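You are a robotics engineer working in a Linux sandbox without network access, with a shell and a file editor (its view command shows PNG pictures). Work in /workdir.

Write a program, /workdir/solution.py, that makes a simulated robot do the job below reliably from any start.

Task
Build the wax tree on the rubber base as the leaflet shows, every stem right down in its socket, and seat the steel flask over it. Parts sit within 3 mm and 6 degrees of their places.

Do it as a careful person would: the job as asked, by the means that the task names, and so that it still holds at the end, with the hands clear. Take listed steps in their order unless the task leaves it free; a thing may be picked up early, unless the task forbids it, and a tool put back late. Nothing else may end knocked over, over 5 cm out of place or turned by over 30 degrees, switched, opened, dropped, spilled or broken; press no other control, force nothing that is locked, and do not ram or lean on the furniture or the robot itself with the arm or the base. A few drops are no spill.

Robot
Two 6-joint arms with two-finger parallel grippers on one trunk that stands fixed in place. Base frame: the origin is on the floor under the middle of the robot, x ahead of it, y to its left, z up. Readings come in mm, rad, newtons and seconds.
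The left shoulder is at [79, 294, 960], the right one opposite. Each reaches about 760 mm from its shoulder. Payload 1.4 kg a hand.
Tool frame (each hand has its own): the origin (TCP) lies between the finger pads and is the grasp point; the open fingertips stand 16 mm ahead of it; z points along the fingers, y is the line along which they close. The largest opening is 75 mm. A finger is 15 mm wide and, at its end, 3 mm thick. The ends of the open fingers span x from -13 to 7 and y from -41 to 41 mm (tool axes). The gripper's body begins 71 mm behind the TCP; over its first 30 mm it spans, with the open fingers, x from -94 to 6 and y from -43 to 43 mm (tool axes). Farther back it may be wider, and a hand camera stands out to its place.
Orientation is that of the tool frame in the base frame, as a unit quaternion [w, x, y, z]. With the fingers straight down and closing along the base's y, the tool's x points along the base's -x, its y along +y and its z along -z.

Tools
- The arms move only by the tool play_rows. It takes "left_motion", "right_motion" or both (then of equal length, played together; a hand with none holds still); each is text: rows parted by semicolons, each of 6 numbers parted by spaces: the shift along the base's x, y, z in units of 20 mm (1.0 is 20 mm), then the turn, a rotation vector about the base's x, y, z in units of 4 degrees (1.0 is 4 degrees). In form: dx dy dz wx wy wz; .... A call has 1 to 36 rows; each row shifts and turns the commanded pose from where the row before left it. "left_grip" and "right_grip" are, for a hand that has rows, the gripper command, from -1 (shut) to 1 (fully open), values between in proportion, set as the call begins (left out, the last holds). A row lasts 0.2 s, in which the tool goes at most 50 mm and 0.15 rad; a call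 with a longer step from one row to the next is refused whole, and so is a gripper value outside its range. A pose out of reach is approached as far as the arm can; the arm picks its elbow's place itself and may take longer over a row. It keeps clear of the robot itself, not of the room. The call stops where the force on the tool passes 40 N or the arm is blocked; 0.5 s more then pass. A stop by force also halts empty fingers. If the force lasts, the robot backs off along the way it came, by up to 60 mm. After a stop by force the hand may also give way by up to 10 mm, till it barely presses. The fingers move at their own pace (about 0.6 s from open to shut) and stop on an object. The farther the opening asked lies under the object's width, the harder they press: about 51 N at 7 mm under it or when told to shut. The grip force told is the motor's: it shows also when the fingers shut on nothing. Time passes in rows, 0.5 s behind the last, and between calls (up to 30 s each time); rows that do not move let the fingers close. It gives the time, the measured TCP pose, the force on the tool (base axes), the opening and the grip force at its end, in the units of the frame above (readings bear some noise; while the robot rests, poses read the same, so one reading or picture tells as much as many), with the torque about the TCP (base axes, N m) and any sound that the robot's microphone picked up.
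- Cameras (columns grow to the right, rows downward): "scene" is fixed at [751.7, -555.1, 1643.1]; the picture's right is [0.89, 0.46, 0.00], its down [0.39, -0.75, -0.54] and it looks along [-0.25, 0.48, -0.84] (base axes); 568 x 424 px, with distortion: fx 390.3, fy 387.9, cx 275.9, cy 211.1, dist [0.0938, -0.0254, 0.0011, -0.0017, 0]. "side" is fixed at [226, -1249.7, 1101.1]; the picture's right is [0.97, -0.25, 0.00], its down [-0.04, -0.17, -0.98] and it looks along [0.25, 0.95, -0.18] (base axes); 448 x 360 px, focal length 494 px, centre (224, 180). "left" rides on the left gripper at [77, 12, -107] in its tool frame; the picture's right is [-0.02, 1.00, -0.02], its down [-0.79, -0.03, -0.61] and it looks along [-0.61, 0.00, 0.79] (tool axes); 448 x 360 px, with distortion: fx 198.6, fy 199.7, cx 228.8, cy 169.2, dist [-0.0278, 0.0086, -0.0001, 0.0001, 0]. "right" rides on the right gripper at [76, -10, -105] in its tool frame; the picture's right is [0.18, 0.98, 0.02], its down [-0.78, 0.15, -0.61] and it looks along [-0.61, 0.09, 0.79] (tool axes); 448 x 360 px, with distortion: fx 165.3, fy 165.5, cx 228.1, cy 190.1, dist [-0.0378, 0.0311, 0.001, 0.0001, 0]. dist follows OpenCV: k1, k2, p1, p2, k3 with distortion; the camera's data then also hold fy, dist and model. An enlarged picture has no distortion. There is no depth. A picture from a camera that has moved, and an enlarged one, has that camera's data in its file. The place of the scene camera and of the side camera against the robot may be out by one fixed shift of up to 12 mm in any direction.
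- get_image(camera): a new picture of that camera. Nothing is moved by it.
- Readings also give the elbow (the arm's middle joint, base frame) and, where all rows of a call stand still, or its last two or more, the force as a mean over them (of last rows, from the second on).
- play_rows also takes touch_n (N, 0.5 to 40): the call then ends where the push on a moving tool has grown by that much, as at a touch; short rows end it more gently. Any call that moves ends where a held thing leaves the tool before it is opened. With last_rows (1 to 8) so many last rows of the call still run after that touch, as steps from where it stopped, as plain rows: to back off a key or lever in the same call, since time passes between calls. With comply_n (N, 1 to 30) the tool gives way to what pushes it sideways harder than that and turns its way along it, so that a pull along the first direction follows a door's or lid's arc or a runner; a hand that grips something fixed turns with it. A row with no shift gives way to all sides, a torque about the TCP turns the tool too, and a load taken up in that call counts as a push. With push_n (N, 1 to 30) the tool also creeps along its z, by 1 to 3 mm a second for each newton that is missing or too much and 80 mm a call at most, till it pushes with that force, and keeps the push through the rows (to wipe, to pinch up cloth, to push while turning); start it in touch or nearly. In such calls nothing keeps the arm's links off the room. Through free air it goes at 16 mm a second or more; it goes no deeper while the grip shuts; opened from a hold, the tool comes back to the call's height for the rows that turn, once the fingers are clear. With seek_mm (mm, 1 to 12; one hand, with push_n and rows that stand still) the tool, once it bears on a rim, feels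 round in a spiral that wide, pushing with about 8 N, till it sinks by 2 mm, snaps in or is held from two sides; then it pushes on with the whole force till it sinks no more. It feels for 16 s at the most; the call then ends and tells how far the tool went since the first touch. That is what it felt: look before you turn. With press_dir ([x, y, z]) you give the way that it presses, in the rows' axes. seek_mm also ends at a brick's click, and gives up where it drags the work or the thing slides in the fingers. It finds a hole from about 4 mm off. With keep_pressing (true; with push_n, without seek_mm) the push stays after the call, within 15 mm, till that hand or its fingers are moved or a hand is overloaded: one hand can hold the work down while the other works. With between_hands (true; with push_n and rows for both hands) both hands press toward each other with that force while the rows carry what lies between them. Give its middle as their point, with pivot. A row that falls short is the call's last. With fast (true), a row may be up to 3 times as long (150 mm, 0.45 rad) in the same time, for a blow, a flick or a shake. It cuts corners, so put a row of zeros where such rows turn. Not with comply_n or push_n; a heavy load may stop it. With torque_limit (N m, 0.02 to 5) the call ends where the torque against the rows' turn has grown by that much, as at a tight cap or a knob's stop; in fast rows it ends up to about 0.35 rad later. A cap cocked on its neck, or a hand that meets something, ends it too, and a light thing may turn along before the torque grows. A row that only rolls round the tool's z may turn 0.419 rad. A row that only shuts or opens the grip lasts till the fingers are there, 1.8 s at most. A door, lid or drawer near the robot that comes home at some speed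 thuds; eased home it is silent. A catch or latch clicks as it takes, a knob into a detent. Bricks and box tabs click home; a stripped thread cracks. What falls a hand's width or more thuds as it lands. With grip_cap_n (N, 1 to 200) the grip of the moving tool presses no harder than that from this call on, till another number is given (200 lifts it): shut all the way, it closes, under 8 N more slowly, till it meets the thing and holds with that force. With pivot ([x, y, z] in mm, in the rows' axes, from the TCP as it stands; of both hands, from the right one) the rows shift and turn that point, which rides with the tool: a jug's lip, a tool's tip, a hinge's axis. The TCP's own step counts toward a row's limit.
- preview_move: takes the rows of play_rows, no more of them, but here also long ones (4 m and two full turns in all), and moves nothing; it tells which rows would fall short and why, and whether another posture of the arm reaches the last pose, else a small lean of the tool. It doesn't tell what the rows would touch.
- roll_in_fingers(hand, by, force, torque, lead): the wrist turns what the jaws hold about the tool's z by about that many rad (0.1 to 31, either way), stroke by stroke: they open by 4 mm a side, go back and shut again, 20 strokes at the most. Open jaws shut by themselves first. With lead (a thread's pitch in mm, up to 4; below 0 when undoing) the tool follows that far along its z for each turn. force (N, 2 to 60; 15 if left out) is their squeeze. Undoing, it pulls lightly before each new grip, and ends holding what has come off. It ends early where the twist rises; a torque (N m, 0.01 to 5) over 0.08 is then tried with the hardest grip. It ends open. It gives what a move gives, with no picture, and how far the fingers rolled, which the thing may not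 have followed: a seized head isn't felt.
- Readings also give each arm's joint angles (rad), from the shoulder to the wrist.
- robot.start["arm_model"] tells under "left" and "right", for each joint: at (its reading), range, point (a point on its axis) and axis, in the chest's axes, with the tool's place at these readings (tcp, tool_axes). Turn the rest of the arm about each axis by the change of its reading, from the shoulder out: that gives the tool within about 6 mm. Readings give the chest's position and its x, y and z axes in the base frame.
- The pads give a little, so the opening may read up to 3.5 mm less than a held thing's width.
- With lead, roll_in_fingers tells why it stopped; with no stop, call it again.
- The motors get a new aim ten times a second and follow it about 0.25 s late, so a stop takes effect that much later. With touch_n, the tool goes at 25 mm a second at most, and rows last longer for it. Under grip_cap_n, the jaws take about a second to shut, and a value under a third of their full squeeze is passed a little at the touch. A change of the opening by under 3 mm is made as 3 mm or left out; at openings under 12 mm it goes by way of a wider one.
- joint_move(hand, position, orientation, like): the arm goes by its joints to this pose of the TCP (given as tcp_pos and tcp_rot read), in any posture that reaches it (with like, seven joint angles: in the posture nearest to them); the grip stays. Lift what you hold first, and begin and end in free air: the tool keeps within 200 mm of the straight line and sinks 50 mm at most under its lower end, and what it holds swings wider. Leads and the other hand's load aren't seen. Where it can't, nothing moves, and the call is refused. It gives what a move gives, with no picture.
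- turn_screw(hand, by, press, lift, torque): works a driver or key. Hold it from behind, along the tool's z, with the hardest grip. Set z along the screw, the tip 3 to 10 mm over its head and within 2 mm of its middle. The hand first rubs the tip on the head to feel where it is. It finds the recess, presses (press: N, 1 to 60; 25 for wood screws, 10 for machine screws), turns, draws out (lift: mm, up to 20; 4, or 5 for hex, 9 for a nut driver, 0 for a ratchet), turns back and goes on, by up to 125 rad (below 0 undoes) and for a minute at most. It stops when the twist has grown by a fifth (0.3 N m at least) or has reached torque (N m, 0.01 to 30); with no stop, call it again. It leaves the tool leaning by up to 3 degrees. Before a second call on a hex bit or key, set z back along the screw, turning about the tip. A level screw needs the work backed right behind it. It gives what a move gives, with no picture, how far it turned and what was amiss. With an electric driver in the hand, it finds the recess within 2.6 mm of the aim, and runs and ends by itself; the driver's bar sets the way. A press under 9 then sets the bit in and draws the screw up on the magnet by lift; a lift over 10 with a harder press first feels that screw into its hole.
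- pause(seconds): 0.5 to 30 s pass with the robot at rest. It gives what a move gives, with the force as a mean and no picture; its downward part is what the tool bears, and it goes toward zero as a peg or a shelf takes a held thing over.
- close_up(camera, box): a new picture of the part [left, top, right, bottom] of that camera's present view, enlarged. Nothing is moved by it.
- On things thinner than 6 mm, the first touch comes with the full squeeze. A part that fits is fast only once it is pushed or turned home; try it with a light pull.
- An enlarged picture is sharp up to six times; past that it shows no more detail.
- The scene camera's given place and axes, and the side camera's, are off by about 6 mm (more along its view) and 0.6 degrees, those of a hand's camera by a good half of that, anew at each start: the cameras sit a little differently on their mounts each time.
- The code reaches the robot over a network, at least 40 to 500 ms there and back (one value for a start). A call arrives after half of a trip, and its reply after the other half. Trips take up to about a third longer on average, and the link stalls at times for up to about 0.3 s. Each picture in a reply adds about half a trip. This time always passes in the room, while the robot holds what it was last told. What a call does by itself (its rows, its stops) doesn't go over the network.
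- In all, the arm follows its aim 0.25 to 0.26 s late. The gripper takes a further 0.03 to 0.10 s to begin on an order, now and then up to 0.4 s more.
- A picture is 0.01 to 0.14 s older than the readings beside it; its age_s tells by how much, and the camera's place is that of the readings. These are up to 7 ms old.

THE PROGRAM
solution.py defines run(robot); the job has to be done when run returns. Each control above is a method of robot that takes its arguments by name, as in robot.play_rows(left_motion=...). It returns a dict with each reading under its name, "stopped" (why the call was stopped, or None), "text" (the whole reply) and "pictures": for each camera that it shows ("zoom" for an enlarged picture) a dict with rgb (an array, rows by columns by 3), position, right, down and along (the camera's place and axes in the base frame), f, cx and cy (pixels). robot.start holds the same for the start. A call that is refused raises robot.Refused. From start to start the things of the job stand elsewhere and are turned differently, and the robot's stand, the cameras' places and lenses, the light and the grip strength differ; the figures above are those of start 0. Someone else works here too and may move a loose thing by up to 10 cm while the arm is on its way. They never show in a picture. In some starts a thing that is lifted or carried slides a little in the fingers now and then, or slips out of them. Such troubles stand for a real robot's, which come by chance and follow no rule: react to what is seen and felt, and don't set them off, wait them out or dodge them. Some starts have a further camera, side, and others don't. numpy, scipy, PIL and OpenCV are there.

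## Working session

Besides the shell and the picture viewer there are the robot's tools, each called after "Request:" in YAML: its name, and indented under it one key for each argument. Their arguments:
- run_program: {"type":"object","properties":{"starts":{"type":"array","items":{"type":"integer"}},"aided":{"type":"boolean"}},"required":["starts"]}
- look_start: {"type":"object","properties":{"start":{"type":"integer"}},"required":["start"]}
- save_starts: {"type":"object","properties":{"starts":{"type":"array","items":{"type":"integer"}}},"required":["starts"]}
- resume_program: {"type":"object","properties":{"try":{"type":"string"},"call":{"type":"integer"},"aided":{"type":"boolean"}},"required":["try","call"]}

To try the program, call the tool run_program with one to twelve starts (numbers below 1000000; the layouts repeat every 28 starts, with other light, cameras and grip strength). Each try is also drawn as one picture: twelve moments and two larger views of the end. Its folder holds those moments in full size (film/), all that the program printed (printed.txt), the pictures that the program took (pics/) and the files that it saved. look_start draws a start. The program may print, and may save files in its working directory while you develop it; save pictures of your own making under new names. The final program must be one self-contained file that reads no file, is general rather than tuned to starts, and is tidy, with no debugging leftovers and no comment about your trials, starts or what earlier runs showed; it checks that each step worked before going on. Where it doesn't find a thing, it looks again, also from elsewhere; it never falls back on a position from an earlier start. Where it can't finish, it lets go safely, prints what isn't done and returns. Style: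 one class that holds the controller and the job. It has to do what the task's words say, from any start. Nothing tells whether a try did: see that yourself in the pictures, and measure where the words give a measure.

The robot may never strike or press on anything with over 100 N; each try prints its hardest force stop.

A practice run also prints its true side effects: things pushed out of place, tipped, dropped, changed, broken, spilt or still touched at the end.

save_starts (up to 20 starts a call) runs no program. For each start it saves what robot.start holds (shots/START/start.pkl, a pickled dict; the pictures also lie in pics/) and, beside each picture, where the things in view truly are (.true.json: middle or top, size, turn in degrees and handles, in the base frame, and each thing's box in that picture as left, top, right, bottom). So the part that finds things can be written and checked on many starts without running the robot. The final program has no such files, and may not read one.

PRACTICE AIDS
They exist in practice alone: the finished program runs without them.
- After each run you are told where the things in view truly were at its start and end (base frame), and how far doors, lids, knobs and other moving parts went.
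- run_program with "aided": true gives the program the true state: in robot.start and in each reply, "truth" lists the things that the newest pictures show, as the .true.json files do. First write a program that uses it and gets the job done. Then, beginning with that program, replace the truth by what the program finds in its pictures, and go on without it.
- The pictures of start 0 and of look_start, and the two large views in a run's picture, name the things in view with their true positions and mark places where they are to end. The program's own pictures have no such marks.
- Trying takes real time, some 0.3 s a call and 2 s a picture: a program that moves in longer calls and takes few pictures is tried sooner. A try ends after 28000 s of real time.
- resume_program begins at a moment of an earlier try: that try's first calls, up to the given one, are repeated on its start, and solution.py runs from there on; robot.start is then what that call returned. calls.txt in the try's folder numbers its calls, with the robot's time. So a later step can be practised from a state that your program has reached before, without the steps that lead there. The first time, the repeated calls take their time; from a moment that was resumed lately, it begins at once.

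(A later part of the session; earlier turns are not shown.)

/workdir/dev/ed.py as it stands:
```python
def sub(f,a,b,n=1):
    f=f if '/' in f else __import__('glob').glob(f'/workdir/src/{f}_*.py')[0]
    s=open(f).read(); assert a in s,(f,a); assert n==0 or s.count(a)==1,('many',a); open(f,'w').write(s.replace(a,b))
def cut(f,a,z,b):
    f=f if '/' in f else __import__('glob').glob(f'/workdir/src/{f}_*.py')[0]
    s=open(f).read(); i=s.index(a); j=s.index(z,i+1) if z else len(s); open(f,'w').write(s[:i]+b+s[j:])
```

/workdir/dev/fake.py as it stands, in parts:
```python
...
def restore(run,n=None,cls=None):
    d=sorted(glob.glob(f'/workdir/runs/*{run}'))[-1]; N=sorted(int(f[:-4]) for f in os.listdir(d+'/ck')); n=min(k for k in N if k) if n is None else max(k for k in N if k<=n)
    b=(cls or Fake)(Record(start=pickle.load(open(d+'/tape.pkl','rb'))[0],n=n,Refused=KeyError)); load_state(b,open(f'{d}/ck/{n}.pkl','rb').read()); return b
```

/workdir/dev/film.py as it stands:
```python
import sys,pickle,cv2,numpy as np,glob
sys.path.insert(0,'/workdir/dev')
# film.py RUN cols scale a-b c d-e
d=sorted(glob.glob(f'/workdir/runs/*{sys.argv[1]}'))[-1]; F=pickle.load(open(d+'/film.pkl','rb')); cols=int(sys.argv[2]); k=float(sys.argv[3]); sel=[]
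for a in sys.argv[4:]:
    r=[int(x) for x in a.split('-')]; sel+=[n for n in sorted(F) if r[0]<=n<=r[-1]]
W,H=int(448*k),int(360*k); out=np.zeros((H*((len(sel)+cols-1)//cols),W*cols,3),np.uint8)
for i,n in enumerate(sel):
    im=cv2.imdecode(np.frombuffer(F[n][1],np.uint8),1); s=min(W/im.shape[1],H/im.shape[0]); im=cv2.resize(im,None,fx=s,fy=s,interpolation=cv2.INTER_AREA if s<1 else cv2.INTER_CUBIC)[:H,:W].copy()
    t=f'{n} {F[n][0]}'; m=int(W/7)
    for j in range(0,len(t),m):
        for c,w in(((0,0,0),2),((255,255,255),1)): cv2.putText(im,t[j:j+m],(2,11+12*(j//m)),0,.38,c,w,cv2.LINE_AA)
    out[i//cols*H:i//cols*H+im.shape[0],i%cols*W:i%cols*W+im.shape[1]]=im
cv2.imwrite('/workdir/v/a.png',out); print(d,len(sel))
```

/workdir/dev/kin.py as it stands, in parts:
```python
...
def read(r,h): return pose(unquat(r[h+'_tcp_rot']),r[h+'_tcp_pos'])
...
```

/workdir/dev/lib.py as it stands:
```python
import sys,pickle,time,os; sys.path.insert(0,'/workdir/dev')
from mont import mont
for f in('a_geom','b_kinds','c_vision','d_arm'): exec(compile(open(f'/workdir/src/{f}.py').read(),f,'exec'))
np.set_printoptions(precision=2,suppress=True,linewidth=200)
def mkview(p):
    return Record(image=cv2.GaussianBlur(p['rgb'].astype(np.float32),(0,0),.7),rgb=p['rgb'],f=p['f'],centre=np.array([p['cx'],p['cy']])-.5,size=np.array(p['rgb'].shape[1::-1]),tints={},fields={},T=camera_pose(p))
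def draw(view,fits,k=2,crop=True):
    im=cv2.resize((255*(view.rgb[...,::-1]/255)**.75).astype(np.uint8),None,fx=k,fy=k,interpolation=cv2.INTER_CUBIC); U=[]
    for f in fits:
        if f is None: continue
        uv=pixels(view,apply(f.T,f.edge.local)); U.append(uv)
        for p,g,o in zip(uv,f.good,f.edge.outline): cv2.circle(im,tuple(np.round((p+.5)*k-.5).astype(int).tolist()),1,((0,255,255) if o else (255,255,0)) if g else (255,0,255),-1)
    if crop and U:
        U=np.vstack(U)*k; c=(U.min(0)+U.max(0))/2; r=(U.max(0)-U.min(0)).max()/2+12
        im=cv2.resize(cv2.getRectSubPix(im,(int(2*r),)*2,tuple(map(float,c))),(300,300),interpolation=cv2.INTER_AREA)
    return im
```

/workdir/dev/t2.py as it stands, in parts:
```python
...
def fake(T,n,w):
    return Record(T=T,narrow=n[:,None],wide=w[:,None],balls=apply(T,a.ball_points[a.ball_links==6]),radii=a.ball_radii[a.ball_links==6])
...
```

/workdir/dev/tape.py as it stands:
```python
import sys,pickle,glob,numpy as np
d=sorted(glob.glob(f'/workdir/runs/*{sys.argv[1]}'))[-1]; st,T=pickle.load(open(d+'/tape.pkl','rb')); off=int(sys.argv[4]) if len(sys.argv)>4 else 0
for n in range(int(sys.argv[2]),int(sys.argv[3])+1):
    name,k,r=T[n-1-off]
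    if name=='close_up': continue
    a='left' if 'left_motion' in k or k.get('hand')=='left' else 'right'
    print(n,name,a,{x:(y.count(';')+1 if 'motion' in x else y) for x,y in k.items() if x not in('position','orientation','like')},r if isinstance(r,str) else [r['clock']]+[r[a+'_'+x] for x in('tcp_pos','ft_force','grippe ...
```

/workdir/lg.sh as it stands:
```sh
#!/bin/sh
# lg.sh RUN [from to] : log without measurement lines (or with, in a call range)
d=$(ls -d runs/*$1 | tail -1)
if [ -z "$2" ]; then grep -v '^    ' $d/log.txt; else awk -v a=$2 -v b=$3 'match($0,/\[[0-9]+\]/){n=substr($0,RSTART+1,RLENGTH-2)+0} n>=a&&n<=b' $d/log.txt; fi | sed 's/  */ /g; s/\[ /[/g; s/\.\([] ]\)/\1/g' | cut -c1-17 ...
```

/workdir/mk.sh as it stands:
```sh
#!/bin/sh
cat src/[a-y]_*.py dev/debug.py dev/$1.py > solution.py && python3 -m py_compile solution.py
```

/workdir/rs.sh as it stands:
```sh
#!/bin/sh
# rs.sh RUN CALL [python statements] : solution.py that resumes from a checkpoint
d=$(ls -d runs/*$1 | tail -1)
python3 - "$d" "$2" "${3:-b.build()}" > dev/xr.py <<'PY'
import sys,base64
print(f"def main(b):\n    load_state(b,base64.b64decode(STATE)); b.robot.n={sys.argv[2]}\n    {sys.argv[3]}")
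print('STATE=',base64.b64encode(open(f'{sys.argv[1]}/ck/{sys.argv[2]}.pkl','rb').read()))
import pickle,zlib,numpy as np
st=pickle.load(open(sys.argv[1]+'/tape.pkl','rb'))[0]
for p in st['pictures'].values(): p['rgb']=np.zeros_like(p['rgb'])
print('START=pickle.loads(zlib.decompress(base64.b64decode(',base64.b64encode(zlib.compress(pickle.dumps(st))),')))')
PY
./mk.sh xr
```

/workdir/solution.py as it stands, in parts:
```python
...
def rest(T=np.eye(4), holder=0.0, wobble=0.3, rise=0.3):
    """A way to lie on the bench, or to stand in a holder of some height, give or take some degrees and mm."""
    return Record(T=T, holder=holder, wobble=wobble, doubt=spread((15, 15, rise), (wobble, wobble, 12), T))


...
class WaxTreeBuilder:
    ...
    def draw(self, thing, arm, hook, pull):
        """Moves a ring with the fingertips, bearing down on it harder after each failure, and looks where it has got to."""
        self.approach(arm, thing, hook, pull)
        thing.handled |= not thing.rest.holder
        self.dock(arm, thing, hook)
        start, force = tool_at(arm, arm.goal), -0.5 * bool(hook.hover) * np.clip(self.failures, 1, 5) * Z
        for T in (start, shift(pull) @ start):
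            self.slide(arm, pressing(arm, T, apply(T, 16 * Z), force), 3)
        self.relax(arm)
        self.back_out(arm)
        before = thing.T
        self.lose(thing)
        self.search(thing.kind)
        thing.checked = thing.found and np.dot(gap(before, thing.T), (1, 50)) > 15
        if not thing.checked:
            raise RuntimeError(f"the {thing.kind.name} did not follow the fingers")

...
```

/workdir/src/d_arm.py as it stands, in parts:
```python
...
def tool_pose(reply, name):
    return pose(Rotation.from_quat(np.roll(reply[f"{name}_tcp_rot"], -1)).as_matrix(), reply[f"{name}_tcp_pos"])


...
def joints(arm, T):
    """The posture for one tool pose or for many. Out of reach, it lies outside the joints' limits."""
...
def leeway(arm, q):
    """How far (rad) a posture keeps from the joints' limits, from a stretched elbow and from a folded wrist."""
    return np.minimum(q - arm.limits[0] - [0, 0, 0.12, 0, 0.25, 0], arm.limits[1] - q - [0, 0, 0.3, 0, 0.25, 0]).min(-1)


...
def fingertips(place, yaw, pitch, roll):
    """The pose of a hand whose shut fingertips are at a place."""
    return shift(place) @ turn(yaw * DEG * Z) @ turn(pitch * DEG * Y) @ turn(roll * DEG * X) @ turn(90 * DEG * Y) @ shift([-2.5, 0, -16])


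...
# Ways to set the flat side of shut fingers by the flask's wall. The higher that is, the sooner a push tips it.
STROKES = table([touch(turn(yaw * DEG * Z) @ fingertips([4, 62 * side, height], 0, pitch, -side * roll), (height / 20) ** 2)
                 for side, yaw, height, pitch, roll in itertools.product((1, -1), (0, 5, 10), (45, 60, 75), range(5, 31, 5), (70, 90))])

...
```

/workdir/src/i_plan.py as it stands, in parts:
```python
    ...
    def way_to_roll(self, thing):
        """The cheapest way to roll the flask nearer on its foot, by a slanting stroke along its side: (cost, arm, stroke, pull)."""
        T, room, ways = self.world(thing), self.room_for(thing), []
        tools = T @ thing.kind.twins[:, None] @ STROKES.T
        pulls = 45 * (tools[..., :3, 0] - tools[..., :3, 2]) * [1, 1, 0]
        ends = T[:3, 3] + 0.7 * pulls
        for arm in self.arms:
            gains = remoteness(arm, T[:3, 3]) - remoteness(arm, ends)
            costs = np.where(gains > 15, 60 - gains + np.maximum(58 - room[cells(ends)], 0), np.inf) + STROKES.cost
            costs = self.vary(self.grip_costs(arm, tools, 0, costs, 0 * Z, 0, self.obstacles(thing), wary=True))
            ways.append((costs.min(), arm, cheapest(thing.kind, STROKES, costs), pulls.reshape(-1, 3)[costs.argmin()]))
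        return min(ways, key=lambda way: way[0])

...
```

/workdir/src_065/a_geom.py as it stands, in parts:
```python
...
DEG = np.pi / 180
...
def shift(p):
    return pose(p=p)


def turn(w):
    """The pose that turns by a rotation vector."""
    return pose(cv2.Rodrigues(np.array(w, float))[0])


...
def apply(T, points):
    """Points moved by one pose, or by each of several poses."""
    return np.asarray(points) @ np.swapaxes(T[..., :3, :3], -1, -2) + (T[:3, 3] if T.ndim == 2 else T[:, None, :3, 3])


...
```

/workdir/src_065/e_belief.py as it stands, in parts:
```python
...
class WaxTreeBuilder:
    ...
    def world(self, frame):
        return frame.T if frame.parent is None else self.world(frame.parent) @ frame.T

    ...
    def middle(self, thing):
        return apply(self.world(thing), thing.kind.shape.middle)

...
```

Request:
resume_program:
  try: "060_start119"
  call: 168

```text
start 119: the program ran to its end; ended at 282 s after 69 calls; force stops 0; side effects: none; picture: runs/068_start119/film.png
truly, at the start (base frame, mm): rubber sprue base middle [690.0, 5.0, 758.0], turned -71.0 degrees; square wax sprue middle [524.0, -101.0, 816.0], turned -179.0 degrees; wax sprue hub middle [410.0, 182.0, 764.0], turned -142.0 degrees; signet ring pattern middle [537.0, 245.0, 751.0], turned 153.0 degrees; signet ring pattern middle [552.0, 106.0, 751.0], turned -132.0 degrees; signet ring pattern middle [717.0, 228.0, 751.0], turned 2.0 degrees; signet ring pattern middle [380.0, 11.0, 751.0], turned 150.0 degrees; wax sprue hub middle [493.0, -4.0, 764.0], turned -19.0 degrees; wide band pattern middle [641.0, 362.0, 772.0], turned 55.0 degrees; wide band pattern middle [682.0, 226.0, 772.0], turned 180.0 degrees; wide band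 pattern middle [689.0, 314.0, 772.0], turned -93.0 degrees; wide band pattern middle [630.0, 230.0, 772.0], turned 101.0 degrees; wax sprue hub middle [531.0, -163.0, 764.0], turned 92.0 degrees; solitaire pattern middle [693.0, 357.0, 773.0], turned 36.0 degrees; solitaire pattern middle [634.0, 274.0, 773.0], turned 69.0 degrees; solitaire pattern middle [685.0, 270.0, 773.0], turned 38.0 degrees
truly, at the end (base frame, mm): rubber sprue base middle [690.0, 5.0, 758.0], turned -71.0 degrees; square wax sprue middle [524.0, -101.0, 816.0], turned -179.0 degrees; wax sprue hub middle [410.0, 182.0, 764.0], turned -142.0 degrees; signet ring pattern middle [537.0, 245.0, 751.0], turned 153.0 degrees; signet ring pattern middle [552.0, 106.0, 751.0], turned -132.0 degrees; signet ring pattern middle [717.0, 228.0, 751.0], turned 2.0 degrees; signet ring pattern middle [380.0, 11.0, 751.0], turned 150.0 degrees; wax sprue hub middle [493.0, -4.0, 764.0], turned -19.0 degrees; wide band pattern middle [641.0, 362.0, 772.0], turned 55.0 degrees; wide band pattern middle [682.0, 226.0, 772.0], turned 180.0 degrees; wide band pattern middle [689.0, 314.0, 772.0], turned -93.0 degrees; wide band pattern middle [630.0, 230.0, 772.0], turned 101.0 degrees; wax sprue hub middle [531.0, -163.0, 764.0], turned 92.0 degrees; solitaire pattern middle [693.0, 357.0, 773.0], turned 36.0 degrees; solitaire pattern middle [634.0, 274.0, 773.0], turned 69.0 degrees; solitaire pattern middle [685.0, 270.0, 773.0], turned 38.0 degrees
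flask [ 823.7 -222.   747.2] r 767.6 tilt [-0. -0.  1.]
take inf
no hand could take the flask
flask [ 824.8 -221.2  747.5] r 768.8 tilt [-0. -0.  1.]
take inf
the flask is not where it was
flask [ 864.7 -145.4  747.3] r 819.4 tilt [-0. -0.  1.]
take inf
no hand could take the flask
flask [ 864.4 -145.6  747.9] r 819.1 tilt [-0. -0.  1.]
take inf
no hand could take the flask
flask [ 864.4 -145.6  747.8] r 819.0 tilt [-0. -0.  1.]
take inf
no hand could take the flask
flask [ 864.3 -145.7  747.8] r 819.0 tilt [-0. -0.  1.]
take inf
no hand could take the flask
flask [ 864.3 -145.8  747.7] r 819.0 tilt [-0. -0.  1.]
take inf
no hand could take the flask
flask [ 864.3 -145.8  747.8] r 819.0 tilt [-0. -0.  1.]
take inf
no hand could take the flask
seated 0 calls 237 time 119 wait 100 peak 285 MB
```

```bash
cd /workdir && ./lg.sh 068_start119 168 200 | cut -c1-150 | grep -v identify | head -50; python3 dev/tape.py 068_start119 178 192 168 | cut -c1-200
```

```text
 [172] right flask q0.81 n534 s0/0 m3 [0.3 -2.9 2.7 -0.4 0.1 -0.3]
 [173] right flask q0.84 n594 s0/0 m0 [-0.2 -0.1 0.6 -0 0 -0.2]
 [174] right sprue q1.00 n374 s0/0 m5 [-1.3 0.8 -2.5 0.1 0.1 -0.2]
 [175] right base q0.98 n713 s0/0 m4 [0.6 0.2 -0.3 0.1 -0 -0.1]
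 bearings right 3 3
DRAW flask [825 -221 823] right 0.0 [-0.3 -0.9 -0.2 76.2 21.1 19.9] pitch 10 [-37 -51 -0]
 [180] right flask - NO 
 [181] left flask q0.50 n205 s0/0 m36 NO [-35.4 -10.2 -35.9 2.5 1.3 -3.3]
SEARCH flask
 bearings left False 0
 bearings right False 0
 [192] scene sprue q0.98 n293 s0/0 m3 [2.4 3.9 -4.7 0 -0 0 ]
 [193] scene base q0.98 n687 s0/0 m0 [-0.5 -0.3 0.5 0 0 0 ]
 [194] scene hub q0.94 n344 s0/0 m0 [1.4 2 -2.6 0.1 0.1 -0 ]
 [195] scene signet q0.94 n178 s15/15 m1 [1.3 -6.7 5.6 0.2 0.1 -0.1]
 [196] scene solita q0.83 n109 s0/0 m1 [-0.9 0.5 0.7 -0 -0 -0 ]
 bearings scene 5 5
 [197] scene wide b q0.90 n69 s0/0 m0 [-3.6 0.9 -2 0 -0.1 -0.3]
 [199] scene finger q0.99 n604 s0/0 m1 [0.2 0.2 1.2 0.1 -0.1 -0.2]
INSPECT flask
178 play_rows left {'left_motion': 34} [167.8, [699.4, 81.9, 1007.2], [-1.9, 1.2, 1.6], 20.2, 0.0]
179 play_rows right {'right_motion': 28} [174.2, [768.7, -167.7, 807.0], [-5.7, -1.5, 2.6], 0.0, 38.3]
187 play_rows left {'left_motion': 34} [192.3, [320.8, 242.0, 963.3], [2.1, -0.2, 0.5], 20.2, 0.0]
188 play_rows right {'right_motion': 36} [200.4, [330.3, -81.4, 964.7], [3.2, 0.9, 0.4], 0.0, 38.4]
189 play_rows right {'right_motion': 2} [201.6, [328.6, -81.5, 965.8], [2.3, -0.2, 0.4], 0.0, 38.4]
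190 play_rows left {'left_motion': 2} [202.8, [320.9, 242.1, 963.3], [1.8, 0.2, 0.1], 20.2, 0.1]
191 play_rows right {'right_motion': 2} [204.0, [328.6, -81.5, 965.8], [2.6, 1.3, 0.2], 0.0, 39.0]
```

```bash
cd /workdir && ls runs/068_start119/film | tr '\n' ' '; export OMP_NUM_THREADS=1; cat > /tmp/p.py <<'E'
exec(open('/workdir/dev/fake.py').read())
st,T=pickle.load(open('/workdir/runs/068_start119/tape.pkl','rb'))
prev=[t for t in T[:10] if t[0]=='play_rows'][-1][2]; p=np.array(prev['right_tcp_pos']); R=tool_pose(prev,'right')
print(p)
for i,row in enumerate(T[10][1]['right_motion'].split(';')):
    v=np.array(row.split(),float); p=p+20*v[:3]; R=turn(v[3:]*4*DEG)@R
    if i%2: print(p.round(),'z',R[:3,2].round(1),'x',R[:3,0].round(1))
E
python3 /tmp/p.py; python3 dev/film.py 068_start119 3 1 172-172 180-181
```

```text
00_139s.png 01_146s.png 02_154s.png 03_168s.png 04_180s.png 05_192s.png 06_215s.png 07_230s.png 08_243s.png 09_256s.png 10_278s.png 11_282s.png [ 761.9 -197.1 1067.9]
[ 752. -198. 1083.] z [ 0.8  0.5 -0.3] x [ 0.5 -0.8  0.1]
[ 718. -202. 1085.] z [ 0.8  0.5 -0.3] x [ 0.5 -0.8  0.1]
[ 677. -206. 1081.] z [ 0.8  0.5 -0.3] x [ 0.5 -0.8  0.1]
[ 673. -203. 1059.] z [ 0.8  0.5 -0.3] x [ 0.5 -0.8  0.1]
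[ 684. -199. 1032.] z [ 0.8  0.5 -0.3] x [ 0.5 -0.9  0.1]
[ 696. -195.  985.] z [ 0.9  0.4 -0.3] x [ 0.4 -0.9  0. ]
[ 702. -191.  930.] z [ 0.9  0.4 -0.2] x [ 0.3 -0.9 -0.1]
[ 698. -188.  875.] z [ 0.9  0.3 -0.2] x [ 0.3 -0.9 -0.2]
[ 687. -186.  830.] z [ 1.   0.2 -0.2] x [ 0.2 -0.9 -0.3]
[ 677. -186.  805.] z [ 1.   0.2 -0.2] x [ 0.1 -0.9 -0.4]
[ 688. -183.  804.] z [ 1.   0.2 -0.2] x [ 0.1 -0.9 -0.4]
[ 727. -172.  801.] z [ 1.   0.2 -0.2] x [ 0.1 -0.9 -0.4]
[ 760. -164.  802.] z [ 1.   0.2 -0.2] x [ 0.1 -0.9 -0.4]
[ 765. -163.  803.] z [ 1.   0.2 -0.2] x [ 0.1 -0.9 -0.4]
/workdir/runs/068_start119 3
```

View /workdir/v/a.png

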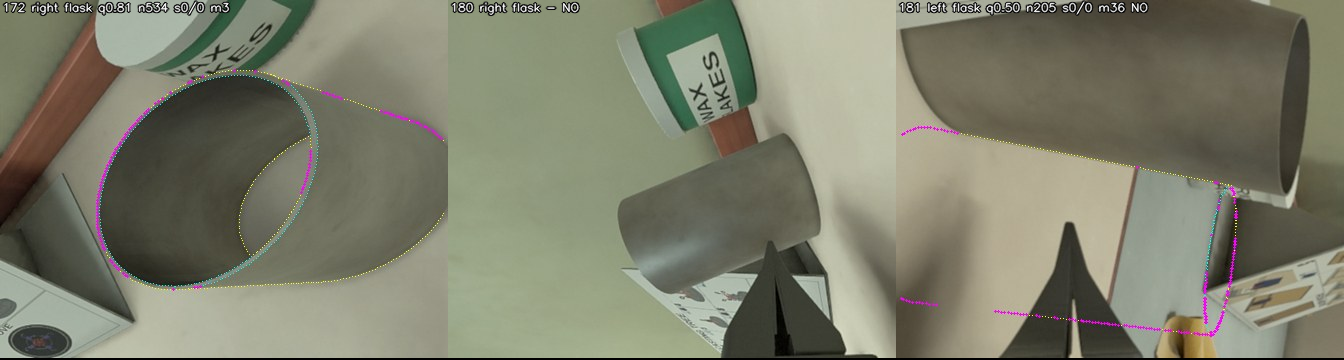

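```bash
cd /workdir && ./rs.sh 064_start25 108 "flask_only(b)" && cat dev/xe.py >> solution.py && python3 -m py_compile solution.py
```

```text
(no output)
```

Request:
resume_program:
  try: "064_start25"
  call: 108

```text
start 25: the program ran to its end; ended at 200 s after 24 calls; force stops 0; side effects: none; picture: runs/069_start25/film.png
truly, at the start (base frame, mm): rubber sprue base middle [592.0, -81.0, 759.0], turned 15.0 degrees; square wax sprue middle [716.0, -130.0, 817.0], turned 168.0 degrees; wax sprue hub middle [735.0, -22.0, 765.0], turned -13.0 degrees; signet ring pattern middle [288.0, 209.0, 752.0], turned 135.0 degrees; signet ring pattern middle [605.0, 97.0, 752.0], turned 4.0 degrees; signet ring pattern middle [620.0, 318.0, 752.0], turned -18.0 degrees; signet ring pattern middle [655.0, 63.0, 752.0], turned -71.0 degrees; wax sprue hub middle [454.0, 31.0, 765.0], turned 43.0 degrees; wide band pattern middle [527.0, 225.0, 773.0], turned 158.0 degrees; wide band pattern middle [489.0, 190.0, 773.0], turned -158.0 degrees; wide band pattern middle [519.0, 157.0, 773.0], turned -179.0 degrees; wide band pattern middle [587.0, 160.0, 773.0], turned 124.0 degrees; wax sprue hub middle [554.0, -170.0, 765.0], turned 156.0 degrees; solitaire pattern middle [497.0, 257.0, 774.0], turned -100.0 degrees; solitaire pattern middle [557.0, 193.0, 774.0], turned 148.0 degrees; solitaire pattern middle [459.0, 222.0, 774.0], turned -59.0 degrees
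truly, at the end (base frame, mm): rubber sprue base middle [592.0, -81.0, 759.0], turned 15.0 degrees; square wax sprue middle [716.0, -130.0, 817.0], turned 168.0 degrees; wax sprue hub middle [735.0, -22.0, 765.0], turned -13.0 degrees; signet ring pattern middle [288.0, 209.0, 752.0], turned 135.0 degrees; signet ring pattern middle [605.0, 97.0, 752.0], turned 4.0 degrees; signet ring pattern middle [620.0, 318.0, 752.0], turned -18.0 degrees; signet ring pattern middle [655.0, 63.0, 752.0], turned -71.0 degrees; wax sprue hub middle [454.0, 31.0, 765.0], turned 43.0 degrees; wide band pattern middle [527.0, 225.0, 773.0], turned 158.0 degrees; wide band pattern middle [489.0, 190.0, 773.0], turned -158.0 degrees; wide band pattern middle [519.0, 157.0, 773.0], turned -179.0 degrees; wide band pattern middle [587.0, 160.0, 773.0], turned 124.0 degrees; wax sprue hub middle [554.0, -170.0, 765.0], turned 156.0 degrees; solitaire pattern middle [497.0, 257.0, 774.0], turned -100.0 degrees; solitaire pattern middle [557.0, 193.0, 774.0], turned 148.0 degrees; solitaire pattern middle [459.0, 222.0, 774.0], turned -59.0 degrees
flask [ 823.5 -293.7  744.8] r 763.5 tilt [ 0. -0.  1.]
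take inf
no hand could take the flask
flask [ 823.2 -293.8  745. ] r 763.2 tilt [ 0. -0.  1.]
take inf
flask [ 696.9 -474.2  746.8] r 660.3 tilt [ 0.87  0.49 -0.03]
take 2.186320634265888
seated 0 calls 132 time 54 wait 47 peak 241 MB
```

```bash
cd /workdir && ./lg.sh 069_start25 108 135 | cut -c1-130 | grep -vE 'identify' | sed -n 6,40p; python3 - <<'E'
import glob,cv2,numpy as np
F=sorted(glob.glob('/workdir/runs/069_start25/film/*'))[-6:]; print([f[-8:] for f in F])
I=[cv2.imread(f) for f in F]; h,w=I[0].shape[:2]; I=[cv2.resize(i[:h*2//3,:w*2//3],(420,315)) for i in I]
cv2.imwrite('/workdir/v/a.png',np.vstack([np.hstack(I[:3]),np.hstack(I[3:])]))
E
```

```text
 [118] left flask q0.99 n253 s0/0 m5 [-3.1 0.3 5.2 -1.4 0.4 0.1]
 dock [118] 0 [-1.3 1.8 -32.1] [-0 0 0] F [-6 1 3]
 [120] right flask q0.97 n226 s0/0 m16 [5.5 -2.5 3.3 -0.3 -0.5 -0.4]
 [121] left flask q0.99 n288 s0/0 m2 [-2.5 0.2 0.4 0 0 -0.3]
 dock [121] 0.0 [3.4 -4.3 -3.3] [1 1 -0] F [-5 1 2]
 [123] right flask q0.98 n232 s0/0 m8 [2.9 -2 1.1 -0.2 -0.3 -0.6]
 [124] left flask q0.99 n289 s0/0 m2 [-1.8 0.2 0.3 0 0 -0.3]
 dock [124] 0.0 [2.6 -2.5 -0.2] [0 1 -0] F [-6 0 1]
 pressed [0 2.5 -2.9] [-5 1 2]
 pressed [0.4 -6.3 -6.5] [2 -1 -2]
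SEARCH flask
 [128] left sprue q0.92 n251 s0/0 m3 [1.8 0.9 -1 0 -0.1 -0.1]
 [129] left hub q0.97 n442 s0/0 m1 [0.3 0.7 -0.4 0 -0 -0.2]
 [130] left hub q0.87 n225 s0/0 m1 [1.2 1.4 -0.3 -0 0 0 ]
 bearings left 3 3
 [132] left finger q1.00 n45 s0/0 m0 [0 0 0 0 -0 -0]
['_86s.png', '107s.png', '128s.png', '149s.png', '181s.png', '200s.png']
```

View /workdir/v/a.png

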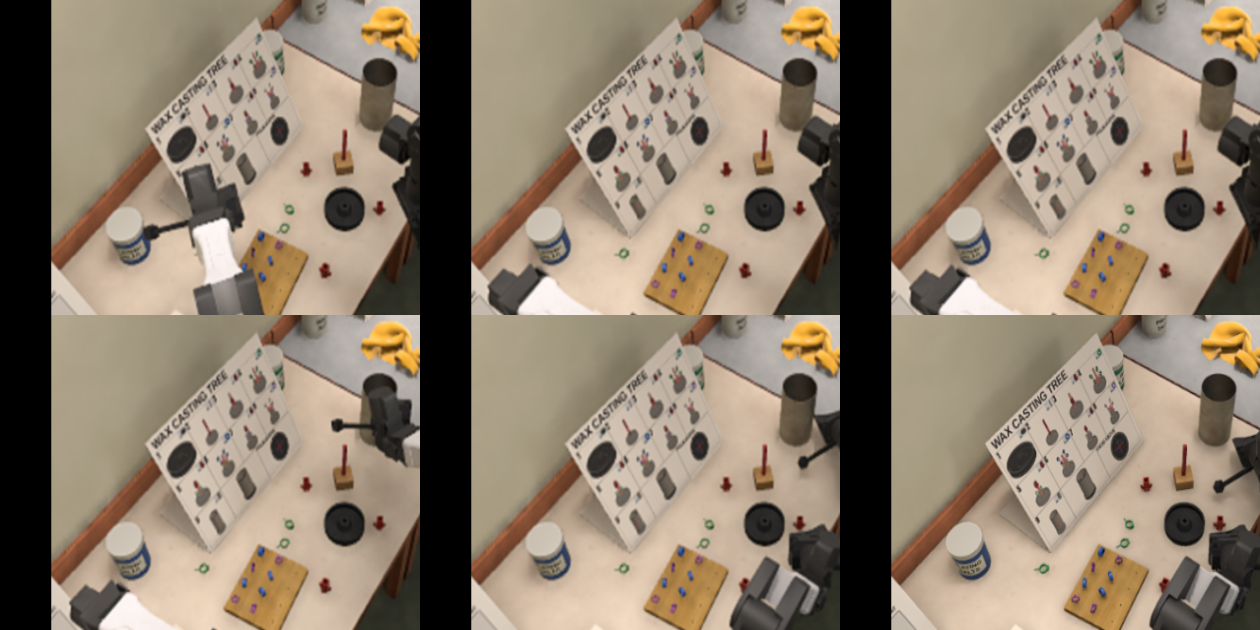

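```bash
cd /workdir && python3 - <<'E'
exec(open('/workdir/dev/ed.py').read())
sub('h','thing.handled |= not thing.rest.holder\n','thing.handled |= bool(hook.hover)\n')
E
./rs.sh 064_start25 108 "flask_only(b)" && cat dev/xe.py >> solution.py && python3 -m py_compile solution.py; grep DRAW runs/069_start25/log.txt
```

```text
DRAW flask [ 823. -294.  820.] right 0.0 [ -0.3   0.9  -0.3  76.  -20.6  23.8] pitch 15 [-39.  50.  -0.]
```

Request:
resume_program:
  try: "064_start25"
  call: 108

```text
start 25: the program ran to its end; ended at 412 s after 109 calls; force stops 0; side effects: none; picture: runs/070_start25/film.png
truly, at the start (base frame, mm): rubber sprue base middle [592.0, -81.0, 759.0], turned 15.0 degrees; square wax sprue middle [716.0, -130.0, 817.0], turned 168.0 degrees; wax sprue hub middle [735.0, -22.0, 765.0], turned -13.0 degrees; signet ring pattern middle [288.0, 209.0, 752.0], turned 135.0 degrees; signet ring pattern middle [605.0, 97.0, 752.0], turned 4.0 degrees; signet ring pattern middle [620.0, 318.0, 752.0], turned -18.0 degrees; signet ring pattern middle [655.0, 63.0, 752.0], turned -71.0 degrees; wax sprue hub middle [454.0, 31.0, 765.0], turned 43.0 degrees; wide band pattern middle [527.0, 225.0, 773.0], turned 158.0 degrees; wide band pattern middle [489.0, 190.0, 773.0], turned -158.0 degrees; wide band pattern middle [519.0, 157.0, 773.0], turned -179.0 degrees; wide band pattern middle [587.0, 160.0, 773.0], turned 124.0 degrees; wax sprue hub middle [554.0, -170.0, 765.0], turned 156.0 degrees; solitaire pattern middle [497.0, 257.0, 774.0], turned -100.0 degrees; solitaire pattern middle [557.0, 193.0, 774.0], turned 148.0 degrees; solitaire pattern middle [459.0, 222.0, 774.0], turned -59.0 degrees
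truly, at the end (base frame, mm): rubber sprue base middle [592.0, -81.0, 759.0], turned 15.0 degrees; square wax sprue middle [716.0, -130.0, 817.0], turned 168.0 degrees; wax sprue hub middle [735.0, -22.0, 765.0], turned -13.0 degrees; signet ring pattern middle [288.0, 209.0, 752.0], turned 135.0 degrees; signet ring pattern middle [605.0, 97.0, 752.0], turned 4.0 degrees; signet ring pattern middle [620.0, 318.0, 752.0], turned -18.0 degrees; signet ring pattern middle [655.0, 63.0, 752.0], turned -71.0 degrees; wax sprue hub middle [454.0, 31.0, 765.0], turned 43.0 degrees; wide band pattern middle [527.0, 225.0, 773.0], turned 158.0 degrees; wide band pattern middle [489.0, 190.0, 773.0], turned -158.0 degrees; wide band pattern middle [519.0, 157.0, 773.0], turned -179.0 degrees; wide band pattern middle [587.0, 160.0, 773.0], turned 124.0 degrees; wax sprue hub middle [554.0, -170.0, 765.0], turned 156.0 degrees; solitaire pattern middle [497.0, 257.0, 774.0], turned -100.0 degrees; solitaire pattern middle [557.0, 193.0, 774.0], turned 148.0 degrees; solitaire pattern middle [459.0, 222.0, 774.0], turned -59.0 degrees
flask [ 823.5 -293.7  744.8] r 763.5 tilt [ 0. -0.  1.]
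take inf
no hand could take the flask
flask [ 823.2 -293.8  745. ] r 763.2 tilt [ 0. -0.  1.]
take inf
the flask did not follow the fingers
flask [ 825.9 -288.8  746.8] r 766.0 tilt [ 0. -0.  1.]
take inf
no hand could take the flask
flask [ 825.9 -288.8  746.7] r 766.0 tilt [ 0. -0.  1.]
take inf
the flask did not follow the fingers
flask [ 828.3 -285.7  747.4] r 768.5 tilt [0. 0. 1.]
take inf
no hand could take the flask
flask [ 829.3 -284.4  746.9] r 769.5 tilt [ 0. -0.  1.]
take inf
the flask did not follow the fingers
flask [ 829.  -281.7  746.8] r 769.2 tilt [0. 0. 1.]
take inf
no hand could take the flask
flask [ 829.  -281.7  746.7] r 769.3 tilt [ 0. -0.  1.]
take inf
the flask did not follow the fingers
seated 0 calls 217 time 220 wait 210 peak 242 MB
```

```bash
cd /workdir && export OMP_NUM_THREADS=1 OPENBLAS_NUM_THREADS=1 && python3 - <<'E'
exec(open('/workdir/dev/ed.py').read())
s=open('/workdir/src/i_plan.py').read()
if '45 * (tools' in s:
    sub('i','pulls = 45 * (tools[..., :3, 0] - tools[..., :3, 2]) * [1, 1, 0]\n        ends = T[:3, 3] + 0.7 * pulls','pulls = 60 * tools[..., :3, 0] * [1, 1, 0]\n        ends = T[:3, 3] + 0.85 * pulls')
    sub('i','np.where(gains > 15, 60 - gains +','np.where(gains > 3, 2 * (30 - gains) +')
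    sub('d','fingertips([4, 62 * side, height], 0, pitch, -side * roll), (height / 20) ** 2)','fingertips([5, 61 * side, height], 0, pitch, -90 * side), (height / 25) ** 2)')
    sub('d','for side, yaw, height, pitch, roll in itertools.product((1, -1), (0, 5, 10), (45, 60, 75), range(5, 31, 5), (70, 90))])','for side, yaw, height, pitch in itertools.product((1, -1), range(0, 15, 3), (50, 65, 80, 90), range(4, 31, 4))])')
E
cat > /tmp/r2.py <<'E'
exec(open('/workdir/dev/fake.py').read())
for run,ck in (('064_start25',108),('060_start119',168)):
    b=restore(run,ck); f=b.flask; b.clutter=b.clutter*0
    for k in range(3):
        c,arm,g,pull=b.way_to_roll(f); T=b.world(f)@g.T; r=lambda p:np.hypot(*(p-arm.foot)[:2]).round(1)
        print(run,round(c,1),pull.round(),'h',round(apply(T,16*Z)[2]-b.bench.T[2,3]),'lee',leeway(arm,joints(arm,T)).round(2),r(b.middle(f)),r(b.middle(f)+.85*pull)); f.T=shift(.85*pull)@f.T
E
python3 /tmp/r2.py
```

```text
064_start25 inf [ -0. -60.  -0.] h 50 lee -1.66 967.4 999.3
064_start25 inf [ -0. -60.  -0.] h 50 lee -2.01 999.3 1032.8
064_start25 inf [ -0. -60.  -0.] h 50 lee -2.39 1032.8 1067.7
060_start119 inf [  3. -60.  -0.] h 50 lee -1.24 925.0 956.5
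060_start119 inf [  3. -60.  -0.] h 50 lee -1.56 956.5 989.7
060_start119 inf [  3. -60.  -0.] h 50 lee -1.91 989.7 1024.3
```

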